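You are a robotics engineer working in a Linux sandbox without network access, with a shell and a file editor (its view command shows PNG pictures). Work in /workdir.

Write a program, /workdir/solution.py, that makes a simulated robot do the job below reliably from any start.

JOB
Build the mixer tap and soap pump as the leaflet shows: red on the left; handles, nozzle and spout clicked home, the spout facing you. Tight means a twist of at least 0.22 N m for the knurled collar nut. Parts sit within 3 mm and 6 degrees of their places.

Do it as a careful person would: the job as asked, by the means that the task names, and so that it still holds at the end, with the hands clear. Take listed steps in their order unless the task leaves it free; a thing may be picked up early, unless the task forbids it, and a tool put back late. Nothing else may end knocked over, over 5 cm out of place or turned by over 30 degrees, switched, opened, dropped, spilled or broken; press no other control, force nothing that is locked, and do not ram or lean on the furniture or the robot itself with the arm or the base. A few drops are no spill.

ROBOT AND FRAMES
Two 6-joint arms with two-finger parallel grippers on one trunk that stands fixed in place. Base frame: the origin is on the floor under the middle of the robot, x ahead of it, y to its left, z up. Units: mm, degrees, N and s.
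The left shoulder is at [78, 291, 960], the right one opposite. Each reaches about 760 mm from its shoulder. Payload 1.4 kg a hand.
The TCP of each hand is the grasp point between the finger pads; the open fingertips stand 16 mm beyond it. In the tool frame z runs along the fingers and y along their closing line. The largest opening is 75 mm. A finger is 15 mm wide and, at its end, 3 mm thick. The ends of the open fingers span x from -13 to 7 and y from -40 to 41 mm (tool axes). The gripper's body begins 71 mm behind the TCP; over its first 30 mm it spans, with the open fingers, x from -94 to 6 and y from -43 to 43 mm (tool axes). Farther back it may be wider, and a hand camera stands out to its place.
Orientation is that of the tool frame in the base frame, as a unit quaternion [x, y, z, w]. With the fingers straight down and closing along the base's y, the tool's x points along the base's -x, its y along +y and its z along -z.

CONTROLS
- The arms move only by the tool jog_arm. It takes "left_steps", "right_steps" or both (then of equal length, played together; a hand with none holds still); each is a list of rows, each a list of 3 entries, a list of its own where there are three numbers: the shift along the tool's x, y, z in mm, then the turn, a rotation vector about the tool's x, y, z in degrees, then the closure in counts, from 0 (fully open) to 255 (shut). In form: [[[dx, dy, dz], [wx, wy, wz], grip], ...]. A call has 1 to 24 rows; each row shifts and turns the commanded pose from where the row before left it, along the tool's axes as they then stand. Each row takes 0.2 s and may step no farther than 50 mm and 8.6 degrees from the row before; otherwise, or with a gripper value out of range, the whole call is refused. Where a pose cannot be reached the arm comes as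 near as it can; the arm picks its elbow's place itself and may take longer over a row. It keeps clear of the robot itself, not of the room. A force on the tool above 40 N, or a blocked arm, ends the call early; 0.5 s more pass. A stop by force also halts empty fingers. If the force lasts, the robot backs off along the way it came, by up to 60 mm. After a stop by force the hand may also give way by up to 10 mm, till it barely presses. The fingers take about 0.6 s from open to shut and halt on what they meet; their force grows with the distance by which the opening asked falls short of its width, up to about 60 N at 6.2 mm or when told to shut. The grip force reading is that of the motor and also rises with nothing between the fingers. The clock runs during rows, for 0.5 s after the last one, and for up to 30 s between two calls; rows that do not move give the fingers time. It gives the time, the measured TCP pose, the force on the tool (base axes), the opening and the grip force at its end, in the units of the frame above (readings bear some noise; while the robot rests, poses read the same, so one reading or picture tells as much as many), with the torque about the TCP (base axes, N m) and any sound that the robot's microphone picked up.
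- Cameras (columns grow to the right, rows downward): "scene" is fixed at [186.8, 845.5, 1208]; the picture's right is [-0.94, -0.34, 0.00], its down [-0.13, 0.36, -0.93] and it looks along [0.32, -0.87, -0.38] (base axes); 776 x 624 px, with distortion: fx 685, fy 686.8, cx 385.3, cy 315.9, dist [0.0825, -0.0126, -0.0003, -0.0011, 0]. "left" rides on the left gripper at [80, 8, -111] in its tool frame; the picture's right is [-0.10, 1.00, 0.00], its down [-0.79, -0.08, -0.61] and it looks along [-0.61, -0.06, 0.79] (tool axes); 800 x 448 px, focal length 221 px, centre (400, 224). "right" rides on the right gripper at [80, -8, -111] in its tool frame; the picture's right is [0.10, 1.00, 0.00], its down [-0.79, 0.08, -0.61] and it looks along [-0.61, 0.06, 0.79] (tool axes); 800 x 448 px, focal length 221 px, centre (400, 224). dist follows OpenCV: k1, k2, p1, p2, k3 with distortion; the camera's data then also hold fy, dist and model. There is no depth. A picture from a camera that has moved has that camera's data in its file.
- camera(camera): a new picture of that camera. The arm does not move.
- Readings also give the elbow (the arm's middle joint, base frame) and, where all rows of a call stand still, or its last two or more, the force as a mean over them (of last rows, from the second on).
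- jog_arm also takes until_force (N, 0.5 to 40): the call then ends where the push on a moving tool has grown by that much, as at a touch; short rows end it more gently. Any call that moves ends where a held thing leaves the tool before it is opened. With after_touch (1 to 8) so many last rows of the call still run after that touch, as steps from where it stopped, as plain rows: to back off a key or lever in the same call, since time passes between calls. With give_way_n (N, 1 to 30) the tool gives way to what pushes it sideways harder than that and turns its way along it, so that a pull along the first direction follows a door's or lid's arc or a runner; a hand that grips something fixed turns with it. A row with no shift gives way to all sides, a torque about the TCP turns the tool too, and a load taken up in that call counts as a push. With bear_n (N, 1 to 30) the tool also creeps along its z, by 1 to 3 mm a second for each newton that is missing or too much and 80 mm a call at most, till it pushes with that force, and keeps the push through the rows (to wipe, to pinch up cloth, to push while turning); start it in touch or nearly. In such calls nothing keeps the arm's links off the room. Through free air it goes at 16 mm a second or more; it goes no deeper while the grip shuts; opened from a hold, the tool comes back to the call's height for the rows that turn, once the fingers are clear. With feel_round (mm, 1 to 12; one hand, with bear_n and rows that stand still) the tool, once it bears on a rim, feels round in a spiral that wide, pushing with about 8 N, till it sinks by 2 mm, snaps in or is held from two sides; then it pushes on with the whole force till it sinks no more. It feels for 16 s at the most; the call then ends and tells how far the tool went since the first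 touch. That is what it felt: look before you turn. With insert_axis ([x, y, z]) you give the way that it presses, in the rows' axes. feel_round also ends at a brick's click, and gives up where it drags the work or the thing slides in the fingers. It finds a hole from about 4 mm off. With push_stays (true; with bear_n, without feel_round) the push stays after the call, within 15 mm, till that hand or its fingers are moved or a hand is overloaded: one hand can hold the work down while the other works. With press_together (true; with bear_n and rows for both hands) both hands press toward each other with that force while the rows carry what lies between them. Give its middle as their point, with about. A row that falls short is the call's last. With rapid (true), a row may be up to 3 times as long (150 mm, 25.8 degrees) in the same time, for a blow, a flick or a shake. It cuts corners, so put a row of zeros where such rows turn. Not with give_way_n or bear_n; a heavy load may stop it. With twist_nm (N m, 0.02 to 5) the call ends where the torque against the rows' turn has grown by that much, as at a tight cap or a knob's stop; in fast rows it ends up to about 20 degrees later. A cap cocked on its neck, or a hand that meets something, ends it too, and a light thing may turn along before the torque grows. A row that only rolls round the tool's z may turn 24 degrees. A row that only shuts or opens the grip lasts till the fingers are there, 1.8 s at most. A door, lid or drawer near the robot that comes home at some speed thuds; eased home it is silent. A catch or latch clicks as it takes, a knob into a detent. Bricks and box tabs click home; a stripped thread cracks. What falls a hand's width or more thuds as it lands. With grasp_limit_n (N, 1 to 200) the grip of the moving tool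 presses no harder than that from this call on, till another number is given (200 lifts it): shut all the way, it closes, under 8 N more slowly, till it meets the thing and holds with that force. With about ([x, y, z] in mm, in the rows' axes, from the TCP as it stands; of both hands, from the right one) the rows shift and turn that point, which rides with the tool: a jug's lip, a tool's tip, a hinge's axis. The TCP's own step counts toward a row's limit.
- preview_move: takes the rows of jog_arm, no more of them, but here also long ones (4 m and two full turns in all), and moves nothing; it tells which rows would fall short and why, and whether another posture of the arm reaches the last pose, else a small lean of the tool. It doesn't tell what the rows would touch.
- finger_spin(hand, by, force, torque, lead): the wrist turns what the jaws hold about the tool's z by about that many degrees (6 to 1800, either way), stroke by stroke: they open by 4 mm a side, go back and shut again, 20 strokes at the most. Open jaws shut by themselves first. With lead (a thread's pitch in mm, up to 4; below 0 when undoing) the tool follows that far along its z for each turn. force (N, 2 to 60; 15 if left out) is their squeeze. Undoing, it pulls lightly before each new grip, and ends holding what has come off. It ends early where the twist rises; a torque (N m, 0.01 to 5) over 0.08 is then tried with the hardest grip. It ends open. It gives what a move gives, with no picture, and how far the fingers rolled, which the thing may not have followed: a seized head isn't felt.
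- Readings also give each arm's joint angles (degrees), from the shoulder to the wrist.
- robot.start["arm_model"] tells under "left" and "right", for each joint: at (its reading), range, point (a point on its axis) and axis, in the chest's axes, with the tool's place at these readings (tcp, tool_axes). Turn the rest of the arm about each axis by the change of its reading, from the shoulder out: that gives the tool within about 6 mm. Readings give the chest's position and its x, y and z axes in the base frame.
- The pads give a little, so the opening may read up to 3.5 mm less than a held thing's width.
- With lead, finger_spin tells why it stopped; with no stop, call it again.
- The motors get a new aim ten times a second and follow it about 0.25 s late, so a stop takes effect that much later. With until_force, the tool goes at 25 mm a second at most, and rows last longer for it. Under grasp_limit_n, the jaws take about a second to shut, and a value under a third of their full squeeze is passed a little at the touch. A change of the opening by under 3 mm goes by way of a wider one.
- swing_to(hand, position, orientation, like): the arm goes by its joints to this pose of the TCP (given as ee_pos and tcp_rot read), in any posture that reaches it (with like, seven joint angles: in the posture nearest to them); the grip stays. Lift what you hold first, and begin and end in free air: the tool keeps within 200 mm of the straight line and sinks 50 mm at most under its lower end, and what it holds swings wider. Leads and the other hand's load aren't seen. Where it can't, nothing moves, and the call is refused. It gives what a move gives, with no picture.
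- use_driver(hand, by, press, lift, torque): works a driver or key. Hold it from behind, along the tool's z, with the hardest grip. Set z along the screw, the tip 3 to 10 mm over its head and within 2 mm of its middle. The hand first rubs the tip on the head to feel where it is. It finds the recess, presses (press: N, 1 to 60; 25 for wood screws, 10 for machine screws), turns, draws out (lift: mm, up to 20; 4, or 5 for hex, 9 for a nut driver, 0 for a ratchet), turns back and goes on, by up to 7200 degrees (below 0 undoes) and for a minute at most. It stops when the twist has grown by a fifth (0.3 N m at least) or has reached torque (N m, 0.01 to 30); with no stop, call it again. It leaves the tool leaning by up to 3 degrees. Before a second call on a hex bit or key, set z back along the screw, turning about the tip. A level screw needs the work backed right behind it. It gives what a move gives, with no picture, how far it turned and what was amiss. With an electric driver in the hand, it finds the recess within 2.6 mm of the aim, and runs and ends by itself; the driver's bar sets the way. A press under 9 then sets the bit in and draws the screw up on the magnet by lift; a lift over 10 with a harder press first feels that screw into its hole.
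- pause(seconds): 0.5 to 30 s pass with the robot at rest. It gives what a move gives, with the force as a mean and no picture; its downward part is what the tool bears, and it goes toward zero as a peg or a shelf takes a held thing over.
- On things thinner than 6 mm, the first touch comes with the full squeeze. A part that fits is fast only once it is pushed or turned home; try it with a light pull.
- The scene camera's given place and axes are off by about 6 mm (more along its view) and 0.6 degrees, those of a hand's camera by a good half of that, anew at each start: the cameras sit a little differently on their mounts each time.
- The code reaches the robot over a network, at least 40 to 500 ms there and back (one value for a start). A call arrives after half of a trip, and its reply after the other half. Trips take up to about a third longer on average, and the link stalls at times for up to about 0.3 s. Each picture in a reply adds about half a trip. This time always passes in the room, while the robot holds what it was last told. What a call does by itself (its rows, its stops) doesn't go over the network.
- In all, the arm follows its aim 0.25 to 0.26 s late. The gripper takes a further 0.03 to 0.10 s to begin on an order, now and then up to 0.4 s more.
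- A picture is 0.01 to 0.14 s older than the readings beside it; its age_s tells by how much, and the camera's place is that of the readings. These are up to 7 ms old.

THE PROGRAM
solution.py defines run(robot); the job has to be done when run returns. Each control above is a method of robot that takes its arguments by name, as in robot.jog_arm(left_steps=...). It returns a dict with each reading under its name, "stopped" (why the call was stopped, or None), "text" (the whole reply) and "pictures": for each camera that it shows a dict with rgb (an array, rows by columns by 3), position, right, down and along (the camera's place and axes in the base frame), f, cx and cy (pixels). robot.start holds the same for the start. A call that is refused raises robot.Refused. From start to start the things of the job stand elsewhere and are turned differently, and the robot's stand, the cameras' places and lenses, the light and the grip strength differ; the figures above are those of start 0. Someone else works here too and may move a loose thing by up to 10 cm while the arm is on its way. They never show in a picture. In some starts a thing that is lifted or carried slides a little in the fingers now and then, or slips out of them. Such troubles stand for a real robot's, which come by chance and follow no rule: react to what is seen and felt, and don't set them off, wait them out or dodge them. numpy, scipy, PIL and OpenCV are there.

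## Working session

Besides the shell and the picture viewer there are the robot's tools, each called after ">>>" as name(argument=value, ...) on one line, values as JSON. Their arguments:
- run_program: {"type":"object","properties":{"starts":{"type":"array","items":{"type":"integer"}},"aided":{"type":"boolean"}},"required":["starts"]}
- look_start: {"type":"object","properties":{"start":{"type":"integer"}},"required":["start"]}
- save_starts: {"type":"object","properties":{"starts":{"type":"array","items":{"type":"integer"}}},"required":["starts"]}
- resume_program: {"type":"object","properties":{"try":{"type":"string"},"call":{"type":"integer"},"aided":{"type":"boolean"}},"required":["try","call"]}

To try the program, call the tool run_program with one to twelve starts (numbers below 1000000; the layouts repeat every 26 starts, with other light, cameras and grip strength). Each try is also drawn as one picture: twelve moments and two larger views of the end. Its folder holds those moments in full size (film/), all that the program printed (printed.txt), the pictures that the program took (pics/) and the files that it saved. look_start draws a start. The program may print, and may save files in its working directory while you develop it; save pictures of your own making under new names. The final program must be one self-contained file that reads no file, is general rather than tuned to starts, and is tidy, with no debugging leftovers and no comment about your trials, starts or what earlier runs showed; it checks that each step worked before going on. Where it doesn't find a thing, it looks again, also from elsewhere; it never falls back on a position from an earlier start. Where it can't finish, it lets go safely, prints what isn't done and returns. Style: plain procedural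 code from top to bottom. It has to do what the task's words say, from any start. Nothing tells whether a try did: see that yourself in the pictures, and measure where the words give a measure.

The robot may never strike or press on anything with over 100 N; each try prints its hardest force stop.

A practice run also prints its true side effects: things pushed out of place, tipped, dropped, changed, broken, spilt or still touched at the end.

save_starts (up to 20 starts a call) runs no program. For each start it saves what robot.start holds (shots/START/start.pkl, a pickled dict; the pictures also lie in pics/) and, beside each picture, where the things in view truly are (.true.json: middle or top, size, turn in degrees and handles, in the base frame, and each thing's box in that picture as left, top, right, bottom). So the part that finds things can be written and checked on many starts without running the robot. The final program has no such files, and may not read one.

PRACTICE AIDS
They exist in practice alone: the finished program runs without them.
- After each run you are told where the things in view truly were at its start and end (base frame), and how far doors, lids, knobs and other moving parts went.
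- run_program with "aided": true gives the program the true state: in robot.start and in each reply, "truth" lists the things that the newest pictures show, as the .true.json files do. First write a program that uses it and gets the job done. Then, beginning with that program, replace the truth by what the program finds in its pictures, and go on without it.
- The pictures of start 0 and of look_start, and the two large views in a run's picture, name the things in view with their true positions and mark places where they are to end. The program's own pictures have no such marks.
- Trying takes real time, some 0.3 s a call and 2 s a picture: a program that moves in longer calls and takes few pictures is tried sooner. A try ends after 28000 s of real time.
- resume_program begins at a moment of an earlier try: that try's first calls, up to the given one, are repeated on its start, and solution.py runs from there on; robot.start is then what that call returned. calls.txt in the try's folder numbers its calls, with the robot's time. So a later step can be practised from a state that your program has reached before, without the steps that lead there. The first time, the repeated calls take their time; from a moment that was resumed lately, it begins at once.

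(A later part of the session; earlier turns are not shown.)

```bash
cd /workdir/dev; cat src/i_handle.py
```

```text
# ---------------------------------------------------------------- picking and putting down

def crossing(sights, expected):
    """The point nearest to some lines of sight, each given by two points, and to the expected one, above all in height."""
    normal = np.diag([0.01, 0.01, 0.17])
    right = normal @ expected
    for weight, (eye, point) in zip(range(1, 9), sights):
        across = weight * (np.eye(3) - np.outer(unit(point - eye), unit(point - eye)))
        normal, right = normal + across, right + across @ point
    return np.linalg.solve(normal, right)


def way_off(T, part, at):
    """The way by which a tool at T comes to and leaves a part at a pose: above, or behind if the part towers over it."""
    return -1.25 * T[:3, 2] if np.vstack(clouds_at(part, at))[:, 2].max() > T[2, 3] + 70 else Z


def overlook(hand, T, width, way):
    """A pose over a grip from which the hand's camera looks steeply down on the part."""
    room, mount, ahead, options = obstacles(hand), STATE[hand]['mount'], unit(np.cross(T[:3, 1], Z)), []
    points = apply(T, PAD) + grid([-14, 14], [-14, 14], [-20, 0])
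    for up, by, lean in grid([125, 100, 75, 50], np.arange(-60, 51, 10), [0, 10, 20, 30]):
        over = shifted(T, Z * up + ahead * by + (way - Z * way[2]) * 30) @ pose(axes=turn(Y * lean * np.sign(-T[2, 0])))
        sight = unit(points.mean(0) - (over @ mount)[:3, 3])
        inside = np.min(MIDDLE - np.abs(project(over @ mount, points) - MIDDLE))
        options.append((np.degrees(np.arcsin(-sight[2])) - up / 5 - lean / 2 + 2 * min(inside - 30, 0), over))
    for _, over in sorted(options, key=lambda option: -option[0]):
        if reachable(hand, over) and clearance(hand, [over], width, room) > (12 if way is Z else 25):
            return over
    return shifted(T, way * 45)


def approach(hand, part, grip, width):
    """Brings the fingers just over a pose in the part's frame, finding the part anew on the way."""
    go_home(OTHER[hand])
    sights, point, way = [], apply(grip, PAD), way_off(part['pose'] @ grip, part, part['pose'])
    expected = apply(part['pose'], point)
    travel(hand, overlook(hand, part['pose'] @ grip, width, way), width)
    for close in (False, True):
        if close:
            travel(hand, shifted(part['pose'] @ grip, way * 50))
            settle(hand, shifted(part['pose'] @ grip, way * 28))
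        view = look(hand)
        T = locate(view, part, 4 if sights or part['in_hole'] else 11)
        if T is not None:
            sights.append((view['camera'][:3, 3], apply(T, point)))
            part['pose'] = shifted(T, crossing(sights, expected) - apply(T, point))


def reach_for(hand, part, grip):
    part.update(hold=part['holds'][grip[0]], grip=grip)
    approach(hand, part, grips_of(part)[0][grip], wide(part['hold']))


def holding(hand, part):
    return abs(opening(hand) + 1.5 - part['hold']['width']) < 3


def grasp(hand, part):
    """Goes down on the part and shuts the fingers on it, a little higher if they met a wider section."""
    grip, width = grips_of(part)[0][part['grip']], part['hold']['width']
    for up in (0, 4):
        goal = shifted(part['pose'] @ grip, Z * up)
        for least in (0, 2):
            if np.linalg.norm(gap(goal, tool(hand))[3:]) > least:
                move(hand, goal @ inv(tool(hand)) @ commanded(hand), mm=12, still=2)
            if np.linalg.norm(push_of(hand)) > 6:
                break
        for force in (7, 25, 200):
            jog(hand, [], grip=255, still=2, grasp_limit_n=force)
        if holding(hand, part):
            part['held'] = inv(tool(hand)) @ shifted(part['pose'], Z * up)
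            part['held'][1, 3] -= apply(part['held'], apply(grip, PAD))[1]
            forget(part, middle_of(part))
            STATE[hand]['load'] = part
            return
        wider = opening(hand) > width
        jog(hand, [], grip=closure(wide(part['hold'])), still=3)
        if not wider:
            break
    move(hand, shifted(commanded(hand), way_off(tool(hand), part, part['pose']) * 40), mm=12)
    forget(part, middle_of(part))
    raise Unfinished(f"the fingers missed the {part['kind']}")


def lift_out(hand, part):
    """Lifts the gripped part free, first moving it sideways if something overhangs it."""
    T, room, load, width = tool(hand), things(), load_points(hand), opening(hand)

    def spare(shift, heights):
        return clearance(hand, [shifted(T, shift + Z * up) for up in heights], width, room, load)

    shift, heights = np.zeros(3), np.arange(5, 96, 10)
    if not part['in_hole'] and spare(shift, heights) < 4:
        shifts = grid(*[np.arange(-24, 25, 4)] * 2, [0])
        shift = max(shifts, key=lambda s: min(spare(s, heights), 6) + min(spare(s / 2, [5]), 0) - np.linalg.norm(s) / 20)
        move(hand, shifted(commanded(hand), Z * 4), shifted(commanded(hand), shift + Z * 4), mm=5, still=1)
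    up = next((up for up in range(part['lift'], 110, 8) if spare(shift, [up]) > 9), 110)
    for _ in range(3):
        rest = T[2, 3] + up - tool(hand)[2, 3]
        if rest > 5 and holding(hand, part) and move(hand, shifted(commanded(hand), Z * rest), mm=12)['stopped']:
            break
    check_held(hand, part)


def check_held(hand, part):
    if not holding(hand, part):
        raise Unfinished(f"the {part['kind']} slipped out of the fingers")


def carry(hand, part, T):
    travel(hand, T @ inv(part['held']))
    check_held(hand, part)


def push_of(hand):
    return np.array(STATE['reply'].get(hand + '_mean force', STATE['reply'][hand + '_force']))


def lower(hand, depth, limit, step=6):
    """Lowers the tool step by step by a depth, or until it pushes too hard or a click sounds. Gives what is left."""
    floor, sounds = tool(hand)[2, 3] - depth, len(STATE['sounds'])
    for count in range(18):
        left = tool(hand)[2, 3] - floor
        if left < 0.8 or len(STATE['sounds']) > sounds:
            break
        touching = count < 2 or push_of(hand)[2] > 3
        move(hand, shifted(commanded(hand), -Z * min(min(step, 3.5) if touching else step, left + 0.3)), mm=2, still=2)
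        if push_of(hand)[2] > limit or STATE['reply']['stopped']:
            break
    return tool(hand)[2, 3] - floor


def release(hand, rise=30):
    """Takes the push off, opens the fingers and draws back."""
    if push_of(hand)[2] > 3:
        move(hand, shifted(commanded(hand), Z * push_of(hand)[2] / 3), still=1)
    part, STATE[hand]['load'] = STATE[hand]['load'], None
    way = way_off(tool(hand), part, tool(hand) @ part['held']) if part else Z
    jog(hand, [], grip=closure(opening(hand) + 14), still=3)
    move(hand, shifted(commanded(hand), way * rise), mm=12, still=2)


def set_down(hand, part, place):
    """Puts the part on the table. It has to be found again unless it was stood upright."""
    carry(hand, part, shifted(place, Z * 25))
    move(hand, shifted(place, Z * 5) @ inv(part['held']), mm=10, still=2)
    check_held(hand, part)
    lower(hand, 14, 3)
    T = tool(hand) @ part['held']
    part.update(pose=pose(np.r_[T[:2, 3], TABLE], turn(Z * heading_of(T[:3, 0]))), in_hole=False)
    release(hand, 30 if place[2, 2] > 0.999 else 50)
    STATE['hint'] = apply(T, part['middle'])
    if place[2, 2] > 0.999:
        STATE['loose'].append(part)


def arc(T, point, start, end):
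    return [swung(T, point, angle) for angle in np.linspace(start, end, int(abs(end - start) / 8.2) + 2)[1:]]


def swivel(hand, part, by):
    """Turns the gripped part in its seat by an angle and lets go of it."""
    before, axis = tool(hand), (tool(hand) @ part['held'])[:3, 3]
    jog(hand, arc(commanded(hand), axis, 0, by), still=2)
    by = heading_of(tool(hand)[:3, 1]) - heading_of(before[:3, 1])
    part['pose'] = swung(part['pose'], part['pose'][:3, 3], by)
    release(hand)


def push_for(hand, part):
    """The cost, hand and poses of the best way for shut fingertips to get behind a part and push it to more room."""
    room, middle, points = things(part), middle_of(part), thinned(np.vstack(clouds_at(part, part['pose'])))
    cells, solid = cells_of(MAT, 10).reshape(-1, 3), joined(room, placed(TABLE_TOP, pose(-Z * 3)))
    taken = cells[hidden(cells + Z, Z * 1e5, room) | (cells[:, 0] < -240)]

    def crowding(shifts):
        return np.log(np.sum(1 / (np.sum((middle + shifts[:, None] - taken)[..., :2] ** 2, 2) + 400), 1))

    def poses_of(heading, swing, radius, height, off, tilt, roll):
        level, ahead = np.r_[middle[:2], TABLE] + np.outer(height, Z), spin(Z, heading) @ X
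        start, halfway, behind = [level - radius[:, None] * (spin(Z, heading + swing * by) @ X) for by in (1, 0.5, 0)]
        end = level + 20 * ahead
        tips = np.array([start + Z * 15, start, halfway, behind, (behind + end) / 2, end, end - 3 * ahead + Z * 15])
        return pose(tips, aim(outward(hand, middle) + off, tilt) @ spin(X, roll)) @ pose((-3, 0, -15))

    def cost(choice):
        heading, swing, radius, height, _, tilt, roll = choice
        poses, shifts = poses_of(*choice), spin(Z, heading) @ X * 35
        spare = np.min([distances(points + shifts[:, None], room).min(1) + 3]
                       + [np.where(reachable(hand, T, 28), clearances(hand, T, 0, solid), -50) for T in poses], 0)
        return (60 * crowding(shifts) + (radius + height) / 5 + (np.abs(swing) / 2 + np.abs(tilt - 30) + np.abs(roll)) / 15
                - np.minimum(spare, 6) - np.minimum(spare, 0) - 2 * np.minimum(clearances(hand, poses[1], 0, body_of(part)), 3.5))

    out = ANY[crowding(spin(Z, ANY) @ X * 35).argmin()]
    limits = [(out - 80, out + 80), (-75, 75), (14, 55), (5, points[:, 2].max() - TABLE - 6), (-80, 80), (15, 55), (-30, 30)]
    best = differential_evolution(cost, limits, maxiter=60, popsize=12, tol=0, polish=False, vectorized=True,
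                                  updating='deferred', seed=STATE['chance'])
    say('   push', hand, round(best.fun, 1), best.x.round(), clearances(hand, poses_of(*best.x[:, None])[:, 0], 0, room).round(), clearances(hand, poses_of(*best.x[:, None])[1], 0, body_of(part)).round())  #D
    return best.fun, hand, poses_of(*best.x[:, None])[:, 0]


def push_out(part):
    """Pushes a part that cannot be gripped where it lies a little way toward the open."""
    hands = [hand for hand, side in SIDE.items() if side * middle_of(part)[1] > -40]
    _, hand, poses = min([push_for(hand, part) for hand in hands], key=lambda option: option[0])
    if not reachable(hand, poses, 28).all() or clearance(hand, poses, 0, things(part)) < -5:
        forget(part, middle_of(part))
        raise Unfinished(f"the {part['kind']} cannot be reached where it lies")
    before = middle_of(part)
    approach(hand, part, inv(part['pose']) @ poses[1], 0)
    poses = shifted(poses, middle_of(part) - before)
    move(hand, shifted(poses[1], Z * 20) @ inv(tool(hand)) @ commanded(hand), mm=5, still=2)
    lower(hand, tool(hand)[2, 3] - poses[1, 2, 3], 4)
    mark('touch'); look(hand); tell()  #D
    poses = shifted(poses, commanded(hand)[:3, 3] - poses[1, :3, 3])
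    move(hand, *poses[2:6], mm=4, still=1, until_force=22)
    look(hand); tell()  #D
    move(hand, shifted(tool(hand), 2 * (poses[6] - poses[5])[:3, 3]), mm=8, still=1)
    forget(part, poses[5, :3, 3])


def let_go(hand):
    """After a mishap, empties a hand: what it still holds is put on the table."""
    part = STATE[hand]['load']
    if part is None:
        return
    jog(hand, [], still=3)
    STATE['hint'] = tool(hand)[:3, 3]
    if holding(hand, part):
        go_home(OTHER[hand])
        lift_out(hand, dict(part, lift=10, in_hole=True))
        starts = {h: np.full(grips_of(part)[1].shape, -np.inf) for h in SIDE}
        starts[hand][part['grip']] = 0
        step = relay(dict(part, in_hole=False, rests=part['rests'] + [(np.eye(3), 0)]), starts)
        if step:
            return set_down(hand, part, step[2])
    release(hand)


# ---------------------------------------------------------------- fitting a part

def views_of_seat(hand, cover):
    """Pictures by a hand and by the one that watches it, with the cameras' poses corrected by the tap."""
    own, side, T = look(hand), look(OTHER[hand]), tool(hand)
    near = np.sign(apply(inv(T), side['camera'][:3, 3])[1])
    clouds = [apply(T, cloud) for cloud in [BODY] + finger_clouds(near, opening(hand))]
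    side = masked(side, side['mask'] | silhouette(side['camera'], *clouds))
    for view in (own, side):
        sight_tap(view, cover)
    return [masked(own, silhouette(STATE[hand]['mount'], BODY)), side]


def fit_held(views, part, T, reach):
    """The pose that best fits the views for a part in the fingers of a tool at T, turned by up to reach."""
    frame, cover = pose(apply(T, PAD), turn(Z * (heading_of(T[:3, 1]) - 90))), assembly()
    span, options = np.arange(-7, 7.1), []
    sixes = grid([0], span * min(2, 110 / part['hold']['height']), [0], span, [0], span)
    slides, odds = motions_in(frame, sixes), -0.003 * np.linalg.norm(sixes, axis=1)
    if part['kind'] == 'spout':
        spigot = apply_each(slides @ T @ part['held'], grid([-5, 5], [-5, 5], [15, 25, 33, 41]))
        odds += 0.3 * sum(brassiness(chroma(pixel(view['rgb'], project(view['camera'], spigot)))) for view in views)
        slides, odds = slides[odds > odds.max() - 0.2], odds[odds > odds.max() - 0.2]
    for yaw in np.arange(-reach, reach + 1, 3):
        guess = T @ part['held'] @ pose(axes=turn(Z * yaw))
        start = slides[np.argmax(odds + sum(sweep(view, body_of(part, guess), slides, 1, 1.5, cover) for view in views))] @ guess
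        found = refine(views, part['shape'], start, frame, [1, 6, 0.01, 5, 1, 5], (3, 2.5, 2, 2), cover, 1.0, guess)[0]
        options.append((np.dot([1, 0.6], [match(view, body_of(part, found), cover) for view in views]) - 0.002 * abs(yaw), found))
    found = max(options, key=lambda option: option[0])[1]
    return refine(views, part['shape'], found, frame, [1, 2, 1.5, 2, 1, 2], (2, 2), cover, 1.0)[0] if reach else found


def measure_held(hand, part, count):
    """Finds how the part sits in the fingers, with less trust in small changes the more pictures came before."""
    views = views_of_seat(hand, body_of(part, tool(hand) @ part['held']))
    T = views[0]['camera'] @ inv(STATE[hand]['mount'])
    guess, reach = T @ part['held'], {10: 0, 90: 12, 360: 21}[part['period']]
    found = fit_held(views, part, T, min(reach, 9) if count > 1 else reach)
    change, trust = gap(guess, found), 1 / min(count + 1, 3)
    cover, frame = assembly(), pose(apply(T, PAD), turn(Z * (heading_of(T[:3, 1]) - 90)))  #D
    say('   held', gap(frame, found @ inv(guess) @ frame), np.round([match(view, body_of(part, found), cover) for view in views], 2), 'at', found[:3, 3], found[:2, 2] * 57.3)  #D
    STATE.setdefault('fits', []).append(dict(kind=part['kind'], pose=found, views=[(v['call'], v['camera']) for v in views]))  #D
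    found = guess @ nudge(change * (trust if np.abs(change).max() < 2.5 else 1))
    part['held'] = inv(T) @ found
    return found


def line_up(hand, part, goal):
    """Steers the held part to a goal by what both cameras see. Gives its pose."""
    settle(hand, shifted(goal, Z * 7) @ inv(part['held']))
    for count in range(9):
        check_held(hand, part)
        now = measure_held(hand, part, count)
        goal = swung(goal, goal[:3, 3], gap(goal, now)[2] * (part['kind'] == 'spout'))
        miss = gap(goal, now)
        say('   miss', miss)  #D
        off = np.max(np.abs([np.hypot(*miss[3:5]) / 0.42, np.hypot(*miss[:2]), miss[5] / 3, miss[2] / 1.5 * (part['period'] > 10)]))
        if off < (0, 1.1, 1.25, 1.4, 1.5, 1.6, 1.75, 2.5, 5)[count]:
            return now
        T = now @ nudge((1 if count < 2 else 0.7) * gap(now, goal)) @ inv(now) @ commanded(hand)
        if np.abs(miss).max() > 30 or not reachable(hand, T, 22):
            break
        settle(hand, T)
    raise Unfinished(f"the {part['kind']} sits askew in the fingers")


def insert(hand, part, place, step):
    """Lines the held part up over its seat and puts it in, clicking it home if it clicks. Gives its pose there."""
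    goal = pose(np.r_[place[:2, 3], step['mouth'] + 4], place[:3, :3])
    carry(hand, part, shifted(goal, Z * 17))
    watch(OTHER[hand], goal[:3, 3] + Z * 10, np.array([cloud.mean(0) for cloud in clouds_at(part, goal)]))
    for count, offset in enumerate([Z * 0, Z * 0, X * 0.8, -X * 0.8, Y * 0.8, -Y * 0.8]):
        now = line_up(hand, part, shifted(goal, offset))
        top, STATE['sounds'] = commanded(hand), []
        left = lower(hand, now[2, 3] - place[2, 3], 8)
        if step['clicks'] and left < 7.5 and not STATE['sounds']:
            left = lower(hand, left + 6, 20, 2.5) - 6
        say('   BASE', round(place[2, 3] + left, 1), STATE['sounds'])  #D
        check_held(hand, part)
        if STATE['sounds'][-1:] == ['snap'] if step['clicks'] else left < min(2.6 + count / 2, 4):
            release(hand)
            return swung(place, place[:3, 3], gap(place, now)[2])
        move(hand, top, mm=6, still=1)
    raise Unfinished(f"the {part['kind']} did not go in")


def seen_at(hand, part, T):
    """How far above a pose in the tap both cameras see the part, and how clearly."""
    views, rises = views_of_seat(hand, body_of(part, T)), np.arange(-2, 13)
    scores = [np.mean([match(view, body_of(part, shifted(T, Z * rise)), assembly()) for view in views]) for rise in rises]
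    say('   seen', part['kind'], rises[np.argmax(scores)], np.round(scores, 2))  #D
    return rises[np.argmax(scores)], max(scores)


def twist(hand, axis):
    """The torque on the tool about the upright through a point."""
    return STATE['reply'][hand + '_moment'][2] + np.cross(tool(hand)[:3, 3] - axis, push_of(hand))[2] / 1000


def stroke_for(seat):
    """The hand, its pose on a nut at the start of the longest stroke that it can make, and that stroke's angle."""
    room, options = things(), []
    for hand in SIDE:
        for tilt in (30, 38, 45):
            poses = pose(seat + Z * (5 + tilt / 7), aim(outward(hand, seat) + np.arange(60, -61, -5), tilt)) @ pose(-PAD)
            good = reachable(hand, poses, 34) & reachable(hand, shifted(poses, Z * 50)) & (clearances(hand, poses, 55, room) > 3)
            runs = ndimage.label(good)[0]
            run = np.flatnonzero(runs == 1 + np.bincount(runs, minlength=2)[1:].argmax())
            if len(run) > 8:
                options.append((5 * len(run) - tilt + SIDE[hand] * seat[1] / 10, hand, poses[run[0]], 5 * len(run) - 5))
    if not options:
        raise Unfinished('no hand can turn the nut')
    return max(options, key=lambda option: option[0])[1:]


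def grip_nut(hand, T, seat, angle, force):
    """Swings the open fingers round a nut to an angle from a pose and shuts them. Gives how much higher they found it."""
    now = wrap(heading_of(commanded(hand)[:3, 1]) - heading_of(T[:3, 1]))
    way, up = [commanded(hand)] + arc(T, seat, now, angle), 0
    for _ in range(4):
        jog(hand, way, grip=closure(55))
        for limit in sorted({25, force}):
            jog(hand, [], grip=255, still=2, grasp_limit_n=limit)
        if abs(opening(hand) - 41) < 3:
            return up
        up += 2.5 if opening(hand) > 41 else -2.5
        say('   REGRIP', up)  #D
        way = [commanded(hand)] * 3 + [swung(shifted(T, Z * up), seat, angle)] * 3
    jog(hand, [], grip=closure(55), still=3)
    move(hand, shifted(commanded(hand), Z * 45), mm=12, still=2)
    raise Unfinished('the nut is not on its thread')


def tighten(seat):
    """Screws a nut that sits on its thread down to its seat, stroke by stroke, and pulls it tight."""
    hand, start, stroke = stroke_for(seat)
    say('   stroke', hand, round(heading_of(start[:3, 1]) - 90), stroke, start[2, 2].round(2))  #D
    go_home(OTHER[hand])
    over, up = swung(shifted(start, Z * 6), seat, -5), 0
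    travel(hand, shifted(over, Z * 45), 58)
    move(hand, over, mm=12, still=1)
    for so_far in range(0, 2900, stroke):
        T = shifted(start, Z * max(0, 6 - so_far / 240))
        up += grip_nut(hand, shifted(T, Z * up), seat, 0, 25)
        if jog(hand, arc(shifted(T, Z * up), seat, 0, -stroke), twist_nm=0.12)['stopped'] or so_far > 1600:
            up += grip_nut(hand, shifted(T, Z * up), seat, min(0, 30 - stroke / 2), 200)
            peak = 0
            for _ in range(min(stroke, 60) // 3):
                jog(hand, [swung(commanded(hand), seat, -3)], still=1)
                peak = max(peak, twist(hand, seat))
                if peak > 0.5:
                    break
            say('   TWIST', so_far, round(peak, 2))  #D
            if peak > 0.4:
                jog(hand, [swung(commanded(hand), seat, 2)], still=1)
                return release(hand, 45)
    release(hand, 45)
    raise Unfinished('the nut did not get tight')
```

```bash
cd /workdir/dev; export OMP_NUM_THREADS=1; cat src/f_plan.py; cat mock.py
```

```text
# ---------------------------------------------------------------- keeping clear

# The table, the deck's legs and the leaflet on its stand.
TABLE_TOP = box((-300, -900, -200), (700, 900, TABLE))
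FURNITURE = joined(*[box((-60, y - 20, TABLE), (60, y + 20, -25)) for y in (96, -115)],
                   *[box((-82, y - 12, TABLE), (82, y + 12, TABLE + 5)) for y in (96, -115)],
                   *[box((151, y - 20, TABLE), (315, y + 20, 0)) for y in (149, -199)], box((139, -239, 0), (335, 189, 15)),
                   placed(box((0, -235, 0), (12, 185, 310)), pose((140, 0, 15), turn(Y * 31))))


def arm_shape(hand):
    """The room that a hand, its camera and its forearm take up now."""
    T, spread = tool(hand), opening(hand) / 2
    elbow = apply(STATE[hand]['foot'] @ inv(STATE[hand]['stand']), STATE['reply'][hand + '_elbow'])
    fingers, body, wrist, stalk, camera = apply(T, [[0, 0, 18], [-44, 0, -65], [-44, 0, -250], [0, 0, -125], [110, 0, -120]])
    return joined(rod([fingers, body, wrist, elbow], [spread + 8, 68, 50, 50]), rod([stalk, camera], [20, 28]))


def things(without=None):
    return joined(FURNITURE, assembly(), *[body_of(part) for part in STATE['loose'] if part is not without])


def obstacles(hand):
    load = STATE[OTHER[hand]]['load']
    carried = [body_of(load, shifted(tool(OTHER[hand]) @ load['held'], Z * by)) for by in (0, -55) if load]
    shoulder = rod(apply(STATE[hand]['foot'], [Z * -150, Z * 60]), [58, 58])
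    return joined(TABLE_TOP, things(), STATE['unknown'], shoulder, arm_shape(OTHER[hand]), *carried)


def hand_at(hand, poses, width, load=(), rough=False):
    """The hand, the points of its load and the wrist's motor as balls at each of these poses: middles and radii."""
    (balls, radii), wrist = hand_balls(hand, width, rough), apply_each(poses, TOOL[None] * [-1, 0, -1])
    motor = wrist + 65 * unit(np.cross(poses[:, :3, 2], spin(Z, outward(hand, wrist[:, 0])) @ Y))[:, None]
    return np.hstack([apply_each(poses, np.vstack([balls, *load])), motor]), np.r_[radii, np.zeros(len(load)), 48]


def clearances(hand, poses, width, room, load=(), rough=False):
    """How near the hand, and the points of its load, come to the shape at each of these poses."""
    batches = (hand_at(hand, some, width, load, rough) for some in np.array_split(poses, len(poses) // 400 + 1))
    return np.concatenate([np.min(distances(points, room) - radii, 1) for points, radii in batches])


def clearance(*arguments):
    return clearances(*arguments).min()


CELL, MAP_CORNER, MAP_SIZE = 8.0, np.array([-560, -760, -104]), (116, 176, 72)
STRIDES = np.linalg.norm(grid(*[[-1, 0, 1]] * 3), axis=1).reshape(3, 3, 3)


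def distance_map(s):
    """How far each cell of the room is from the shape, as far as that matters."""
    field = np.full(MAP_SIZE, 99, np.float32)
    for piece, cloud in pieces(s):
        low, high = np.clip((np.array([cloud.min(0) - 85, cloud.max(0) + 93]) - MAP_CORNER) // CELL, 0, MAP_SIZE)
        window = tuple(map(slice, low.astype(int), high.astype(int)))
        found = distances(MAP_CORNER + CELL * grid(*map(np.arange, low, high)), piece)
        field[window] = np.minimum(field[window], found.reshape(field[window].shape))
    return field


def cheapest_way(costs, first, last):
    """The cells on the cheapest way through a lattice of costs, or None."""
    to_go = np.full(costs.shape, np.inf)
    to_go[last] = 0
    for _ in range(sum(costs.shape) + 20):
        to_go = np.minimum(to_go, costs + ndimage.grey_erosion(to_go, structure=-STRIDES, mode='nearest'))
    if to_go[first] == np.inf:
        return None
    way, to_go = [first], np.pad(to_go, 1, constant_values=np.inf)
    while way[-1] != last:
        around = to_go[tuple(slice(i, i + 3) for i in way[-1])] + np.where(STRIDES, STRIDES, np.inf)
        way.append(tuple(np.add(way[-1], np.unravel_index(around.argmin(), around.shape)) - 1))
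    return tuple(np.transpose(way))


def travel(hand, goal, width=None):
    """Goes to a pose by a way that keeps the hand clear, and its load clear and low; and there opens to a width."""
    if np.linalg.norm(gap(commanded(hand), tool(hand))[3:]) > 4:
        STATE[hand]['command'] = read_pose(STATE['reply'], hand)
    start, chord = commanded(hand), goal[:3, 3] - commanded(hand)[:3, 3]
    first, last = joints_for(hand, start), joints_for(hand, goal)
    count = int(max(np.linalg.norm(chord) / 20, np.abs(last - first).max() / 6)) + 2
    line = np.array([true_pose(hand, joints) for joints in np.linspace(first, last, count)])
    line[:, :3, 3] = np.linspace(start[:3, 3], goal[:3, 3], count)
    aside = unit(np.cross(Z, chord)) if np.hypot(*chord[:2]) > 60 else spin(Z, outward(hand, goal[:3, 3])) @ X
    offsets = grid(np.arange(-9, 10), np.arange(-10, 15)) @ [20 * aside, 20 * Z]
    poses = (pose(offsets) @ line[:, None]).reshape(-1, 4, 4)
    good = reachable(hand, poses, elbow=min(28, first[2] - 6))
    good[[235, -240]] = True
    load, field, top = load_points(hand), distance_map(obstacles(hand)), loose_top()
    spare, costs = np.zeros(len(poses)), np.full(len(poses), np.inf)
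    for some in np.array_split(np.flatnonzero(good), good.sum() // 1000 + 1):
        points, radii = hand_at(hand, poses[some], opening(hand), load, rough=True)
        gaps = ndimage.map_coordinates(field, np.moveaxis(points - MAP_CORNER, 2, 0) / CELL, order=1, cval=99)
        spare[some], skim = (gaps - radii).min(1), (points[..., 2] - radii).min(1) - top
        costs[some] = (np.square(np.maximum(24 - spare[some], 0) / 4) + np.maximum(12 - skim, 0) / 3
                       + (np.maximum(skim, 0) / 60 if len(load) else 0))
    way = cheapest_way(costs.reshape(count, 19, 25), (0, 9, 10), (count - 1, 9, 10))
    spare = None if way is None else spare.reshape(count, 19, 25)[way]
    say('   travel', goal[:3, 3], None if way is None else (len(spare), spare[[0, -1]].round(), spare.min().round(), poses.reshape(count, 19, 25, 4, 4)[way][:, 2, 3].max().round()))  #D
    if way is None or spare.min() < min(0, spare[0] - 3, spare[-1] - 3):
        move(hand, shifted(start, Z * 15 - 25 * start[:3, 2]), mm=10)
        raise Unfinished(f'the {hand} arm has no clear way')
    way = poses.reshape(count, 19, 25, 4, 4)[way]
    way[1:-1, :3, 3] = (way[:-2, :3, 3] + 2 * way[1:-1, :3, 3] + way[2:, :3, 3]) / 4
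    move(hand, *(way[1:] if len(load) else [*way[1:-1:2], goal]), mm=48, degrees=8.3,
         grip=max(STATE[hand]['grip'], closure(75 if width is None else width)))
    if STATE['reply']['stopped'] or np.linalg.norm(gap(goal, commanded(hand))[3:]) > 15:
        if 'would meet' in STATE['reply']['text']:
            move(hand, shifted(commanded(hand), Z * 50), mm=15)
        raise Unfinished(f'the {hand} arm was stopped on its way')
    if np.linalg.norm(gap(goal, tool(hand))[3:]) > 22:
        say('   RESYNC', gap(goal, tool(hand)))  #D
        jog(hand, [], still=2)
        STATE[hand]['command'] = read_pose(STATE['reply'], hand)
        move(hand, goal, mm=15, still=1)
    if width is not None:
        jog(hand, [], grip=closure(width), still=2)


def thinned(points):
    return points[np.unique(np.round(points / 8), axis=0, return_index=True)[1]]


def load_points(hand):
    """Points all over what a hand holds, in the tool's frame."""
    part = STATE[hand]['load']
    return () if part is None else thinned(np.vstack(clouds_at(part, part['held'])))


def loose_top():
    """The height that the parts on the table reach, wherever they may have been moved to."""
    clouds = [cloud for part in STATE['loose'] if not part['in_hole'] and part['kind'] != 'rack'
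              for cloud in clouds_at(part, part['pose']) if part['pose'][2, 3] < TABLE + 30]
    return max([TABLE + 25] + [cloud[:, 2].max() for cloud in clouds])


def go_home(hand):
    if np.linalg.norm(gap(home(hand), commanded(hand))[3:]) > 10:
        travel(hand, home(hand))


def watch(hand, point, tips):
    """Brings a hand's camera to where it best sees how far a point is from the other hand, with the tips in sight."""
    mount, room = STATE[hand]['mount'], obstacles(hand)
    ahead = turn(Z * heading_of(tool(OTHER[hand])[:3, 1])) @ -Y
    own = silhouette(mount, BODY, *finger_clouds(1, 0), *finger_clouds(-1, 0))
    landmarks = np.vstack([grid([-60, 60], np.linspace(-215, 125, 6), [0]), grid([-22, 22], [-75, 0, 75], [0, 30, 60])])
    options = []
    for around, far, climb, aside, tilt in grid(np.arange(37.5, 101, 12.5), [130, 160, 195, 235, 290, 350], [18, 28, 38],
                                                [0, 20, 35, 48], [20, 35, 50]):
        heading = heading_of(ahead) - SIDE[hand] * around
        eye = point - turn(Z * heading) @ turn(Y * climb) @ X * far
        axes = aim(heading + SIDE[hand] * aside, tilt)
        T = pose(eye - axes @ mount[:3, 3], axes)
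        uv = project(T @ mount, [point, point + ahead, point + Z * 30, point - Z * 30])
        seen = np.mean(~pixel(own, project(T @ mount, landmarks)))
        if np.all(np.abs(uv - MIDDLE) < MIDDLE - 45) and seen > 0.25:
            sharpness = abs(np.linalg.det([uv[1] - uv[0], unit(uv[2] - uv[0])]))
            whole = np.mean(~pixel(own, project(T @ mount, tips)))
            options.append((sharpness * (1 - climb / 120) * min(seen, 0.6) * (0.02 + whole ** 4), T))
    around = point + np.outer([-25, 0, 25], ahead)
    for screen, elbow, spare in ((placed(arm_shape(OTHER[hand]), pose(Z * 3)), 36, 30), (shape(), 30, 22)):
        for score, T in sorted(options, key=lambda option: -option[0]):
            if (reachable(hand, T, elbow) and not pixel(own, project(T @ mount, around)).any()
                    and not hidden(around, (T @ mount)[:3, 3], joined(assembly(), screen)).any()
                    and clearance(hand, [T], 0, room) > spare):
                say('   watch', round(score, 2), (T @ mount)[:3, 3], elbow)  #D
                return travel(hand, T, 0)
    raise Unfinished(f'the {hand} camera cannot get a side view')
"""Offline mock: perfect robot and perfect vision; checks planning, clearances and run time."""
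import sys,time,pickle,importlib.util,os,io,contextlib,traceback
import numpy as np
from lay import layout
spec=importlib.util.spec_from_file_location('sol','/workdir/dev/solution.py'); M=importlib.util.module_from_spec(spec); spec.loader.exec_module(M)
globals().update({k:v for k,v in vars(M).items() if not k.startswith('__')})
REF=pickle.load(open('/workdir/runs/023_start7/state.pkl','rb'))
BLUE={5:(99,108,-45),8:(86,49,24),4:(62,176,23),6:(76,212,35),11:(94,180,47)}
class Refused(Exception): pass
class Robot:
    Refused=Refused
    def __init__(s,n):
        s.start=pickle.load(open(f'/workdir/shots/{n}/start.pkl','rb')); s.t=0; s.cmd={h:read_pose(s.start,h) for h in SIDE}; s.w={h:75. for h in SIDE}; s.thing={h:None for h in SIDE}; s.worst=[]; s.calls=0; s.cpu=time.process_time(); s.longest=0
    def reply(s):
        r=dict(stopped=None,text='',time_s=round(s.t,1))
        for h in SIDE:
            T=s.cmd[h]; q=inverse(inv(STATE[h]['stand'])@T); A=turn(Z*q[0])
            r.update({h+'_ee_pos':T[:3,3],h+'_tcp_rot':Rotation.from_matrix(T[:3,:3]).as_quat(),h+'_force':[0,0,0],h+'_moment':[0,0,0],h+'_gripper_width':s.w[h],h+'_finger_force':0,
              h+'_elbow':apply(STATE[h]['stand'],A@(X*20+turn(Y*q[1])@Z*264))})
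        return r
    def jog_arm(s,left_steps=None,right_steps=None,**o):
        h='left' if left_steps else 'right'; rows=left_steps or right_steps; assert 1<=len(rows)<=24
        dt=time.process_time()-s.cpu; s.longest=max(s.longest,dt); s.t+=min(30,dt); poses=[]
        for d,w,g in rows:
            assert np.linalg.norm(d)<=50 and np.linalg.norm(w)<=8.6 and 0<=g<=255
            s.cmd[h]=s.cmd[h]@nudge(np.r_[w,d]); poses.append(as_true(h,s.cmd[h]))
        s.w[h]=max(75*(1-g/255),(s.thing[h] or 0)-1.5)
        if g<255: s.thing[h]=None if STATE[h]['load'] is None and not s.keep else s.thing[h]
        s.t+=0.2*len(rows)+0.5+0.3; s.calls+=1
        STATE['reply']=s.reply()
        P=np.array(poses); q=joints_for(h,P)
        if not reachable(h,P,24).all(): s.worst.append((STATE.get('tag'),'REACH',s.who(),q[np.argmin(reachable(h,P,24))].round()))
        room=joined(TABLE_TOP,things(s.skip),arm_shape(OTHER[h]))
        c=clearance(h,poses,s.w[h],room)
        if c<1.5: s.worst.append((STATE.get('tag'),'CLEAR',s.who(),round(c,1)))
        if s.skip is not None and s.skip['kind']=='spout' and s.w[h]>25:
            c=clearance(h,poses,s.w[h],body_of(s.skip,s.last if s.who()=='release' else None))
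            if c<5: s.worst.append((STATE.get('tag'),'SELF',s.who(),round(c,1)))
        if STATE[h]['load'] is not None: s.last=as_true(h,s.cmd[h])@STATE[h]['load']['held']
        if STATE[h]['load'] is not None and s.who() in('travel',):
            c=distances(apply_each(P,load_points(h)).reshape(-1,3),room).min()
            if c<3: s.worst.append((STATE.get('tag'),'LOAD',s.who(),round(c,1)))
        s.cpu=time.process_time()
        return STATE['reply']
    keep=False; skip=None
    def who(s):
        return [f.name for f in traceback.extract_stack() if f.filename.endswith('solution.py') and f.name not in('jog','move','settle')][-1]
def world(n):
    L=layout(n); O=np.array([540,15,795.]); out=[]
    for k,t in L.items():
        if k[0]=='soap pump flange': O[1]=t['centre'][1]+290
    for k,t in L.items():
        kind=k[0].split()[-1]
        if kind not in KINDS or KINDS[kind]['berth']: continue
        c=np.array(t['centre'])-O; c[2]=TABLE; yaw=t['yaw']-90
        if kind=='nozzle': c=c-turn(Z*yaw)@X*21.5
        out.append(dict(new_part(kind,pose(c,turn(Z*yaw))),tint={'red':.3,'blue':-.3}.get(k[0].split()[0],0)))
    R=pose((-100,-290,TABLE)); out.append(new_part('rack',R))
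    for k in('flange','pump','spout'): out.append(dict(new_part(k,R@pose(KINDS[k]['berth'],turn(Z*float(os.environ.get('YAW',[t['yaw']-90 for kk,t in L.items() if kk[0]=='swivel spout'][0])))@KINDS[k]['lean'])),in_hole=True))
    if not any(p['kind']=='handle' and p['tint']<0 for p in out):
        x,y,a=BLUE.get(n,(60,190,10)); out.append(dict(new_part('handle',pose((x,y,TABLE),turn(Z*a))),tint=-.3))
    if sum(p['kind']=='shroud' for p in out)<2: out.append(new_part('shroud',pose((-180,60,TABLE))))
    return out
LOG=[]; CUR=[]
class Late(list):
    def __iter__(s): return iter(s[int(os.environ.get('SKIP',0)):])
def install(n,tumble=None,seed=0):
    R=Robot(n); rng=np.random.default_rng(seed+n); pending=[]
    def say(*a,**k): LOG.append(' '.join(map(str,a)))
    M.say=say; M.note=M.keep=M.mark=lambda *a,**k:None; M.dump=lambda *a:None
    def bearings():
        for h in SIDE:
            STATE[h].update({k:REF[h][k] for k in('errors','mount','foot')})
            if n in(11,12): STATE[h]['foot']=shifted(STATE[h]['foot'],Y*100)
            STATE[h]['command']=R.cmd[h]=STATE[h]['stand']@forward(joints_for(h,home(h)))
        STATE['reply']=R.reply(); STATE['loose']=world(n); R.t=150
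        for _ in range(int(os.environ.get('SKIP',0))):
            st=M.STEPS.pop(0); p=M.preferred(st); forget(p,0); STATE['built'].append(dict(p,pose=st['seat']))
        for p in STATE['loose']:
            if tumble and p['kind']!='rack' and tumble(p):
                for _ in range(500):
                    rests=[a for a,_ in p['rests'] if a[2,2]<.999]
                    T=resting(p,turn(Z*rng.uniform(0,360))@rests[rng.integers(len(rests))],np.r_[rng.uniform(-215,60),rng.uniform(-380,300),TABLE])
                    pts=np.vstack(clouds_at(p,T))
                    if distances(pts,things(p)).min()>8 and pts[:,0].min()>-245 and not hidden(pts,Z*1e5,things(p)).any(): break
                p.update(pose=T,in_hole=False)
    M.get_bearings=bearings
    def look(h): R.t+=.6; return dict(hand=h,camera=tool(h)@STATE[h]['mount'],mask=silhouette(STATE[h]['mount'],BODY,*finger_clouds(1,75),*finger_clouds(-1,75)))
    M.look=look
    def locate(view,part,span):
        h=view['hand']; m=middle_of(part); own=silhouette(STATE[h]['mount'],BODY,*finger_clouds(1,opening(h)),*finger_clouds(-1,opening(h)))
        pts=outline(body_of(part),view['camera'][:3,3],3)[0]; pts=pts[~hidden(pts,view['camera'][:3,3],body_of(part))]
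        f=np.mean(~pixel(own,project(view['camera'],pts))&~hidden(pts,view['camera'][:3,3],things(part)))
        if f<.4: R.worst.append((STATE['tag'],'SIGHT',span,round(f,2)))
        return part['pose']
    M.locate=locate
    def search(kinds,views=(),tumbled=True,seat=None):
        for p in pending[:]: STATE['loose'].append(p); pending.remove(p); R.t+=15
        return []
    M.search=search; M.look_at=look_at; M.sight_tap=lambda *a:True; M.in_hole=lambda v,k,P:(1,dict(pose=CUR[0]['pose'])); _st=M.straighten; M.straighten=lambda p:(CUR.insert(0,p),_st(p))
    _grasp,_set,_tight,_lower,_rel,_app=M.grasp,M.set_down,M.tighten,M.lower,M.release,M.approach
    def approach(h,part,*a): R.skip=part; _app(h,part,*a)
    _drag=M.push_out
    def drag(part):
        _drag(part)
        if not any(p is part for p in STATE['loose']): pending.append(dict(part,pose=shifted(part["pose"],unit((STATE["hint"]-middle_of(part))*[1,1,0])*35)))
    M.push_out=drag
    def grasp(h,part): R.thing[h]=part['hold']['width']; R.keep=True; _grasp(h,part); R.keep=False
    def set_down(h,part,place):
        _set(h,part,place)
        if place[2,2]<=.999:
            up=place[2,:3]; axes=max([a for a,_ in part['rests']],key=lambda a:a[2]@up if part['period']==360 else -abs(np.arccos(np.clip(a[2,2],-1,1))-np.arccos(np.clip(up[2],-1,1)))+(.6*(a[2,2]>.999) if part['kind']=='handle' else 0))
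            best=min(range(0,360,3),key=lambda y:np.linalg.norm(gap(pose(axes=turn(Z*y)@axes),pose(axes=place[:3,:3]))[:3]) if part['period']==360 else -(turn(Z*y)@axes)[:,2]@place[:3,2])
            pending.append(dict(part,pose=resting(part,turn(Z*best)@axes,np.r_[apply(place,part['middle'])[:2],TABLE])))
    def tighten(seat):
        h='left' if seat[1]>0 else 'right'; R.thing[h]=42.4; R.keep=True; R.n=0
        try: return _tight(seat)
        finally: R.keep=False; R.thing[h]=None
    def lower(h,depth,limit,step=6):
        if limit==3: depth=5
        left=_lower(h,depth,limit,step)
        if limit==20: STATE['sounds'].append('snap')
        return left
    M.approach,M.grasp,M.set_down,M.tighten,M.lower=approach,grasp,set_down,tighten,lower
    M.twist=lambda h,a:.6
    def measure_held(h,part,trust):
        R.t+=1.5; T=tool(h)@part['held']; o=OTHER[h]; cam=tool(o)@STATE[o]['mount']
        return T
    M.measure_held=measure_held; M.seen_at=lambda *a:(0,1)
    return R
if __name__=='__main__':
    mode=sys.argv[1]; verbose='v' in sys.argv
    for n in [int(a) for a in sys.argv[2:] if a!='v']:
        LOG.clear(); t0=time.process_time()
        R=install(n,None if mode=='plain' else (lambda p:p['kind'] in mode.split(',') or mode=='all' and p['kind'] not in('spout',)))
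        out=io.StringIO()
        try:
            with contextlib.redirect_stdout(out): M.STEPS=Late(M.STEPS); M.run(R)
        except Exception: traceback.print_exc()
        print('=====',n,out.getvalue().strip(),'robot time',round(R.t),'calls',R.calls,'cpu',round(time.process_time()-t0),'longest',round(R.longest,1))
        for l in LOG:
            if verbose or l.startswith(('STRAIGHTEN','MISHAP','FAILED','DRAG','   push','   way','   stroke')) or l.startswith('PLAN') and (' False ' in l or 'PLAN' in os.environ): print('  ',l)
        seen={}
        for w in R.worst: seen.setdefault(w[:3],[]).append(w[3])
        for k,v in seen.items(): print('   !',*k,len(v),v[0] if k[1]=='REACH' else min(v))
        sys.stdout.flush(); spec.loader.exec_module(M); globals().update({k:v for k,v in vars(M).items() if not k.startswith('__')})
```

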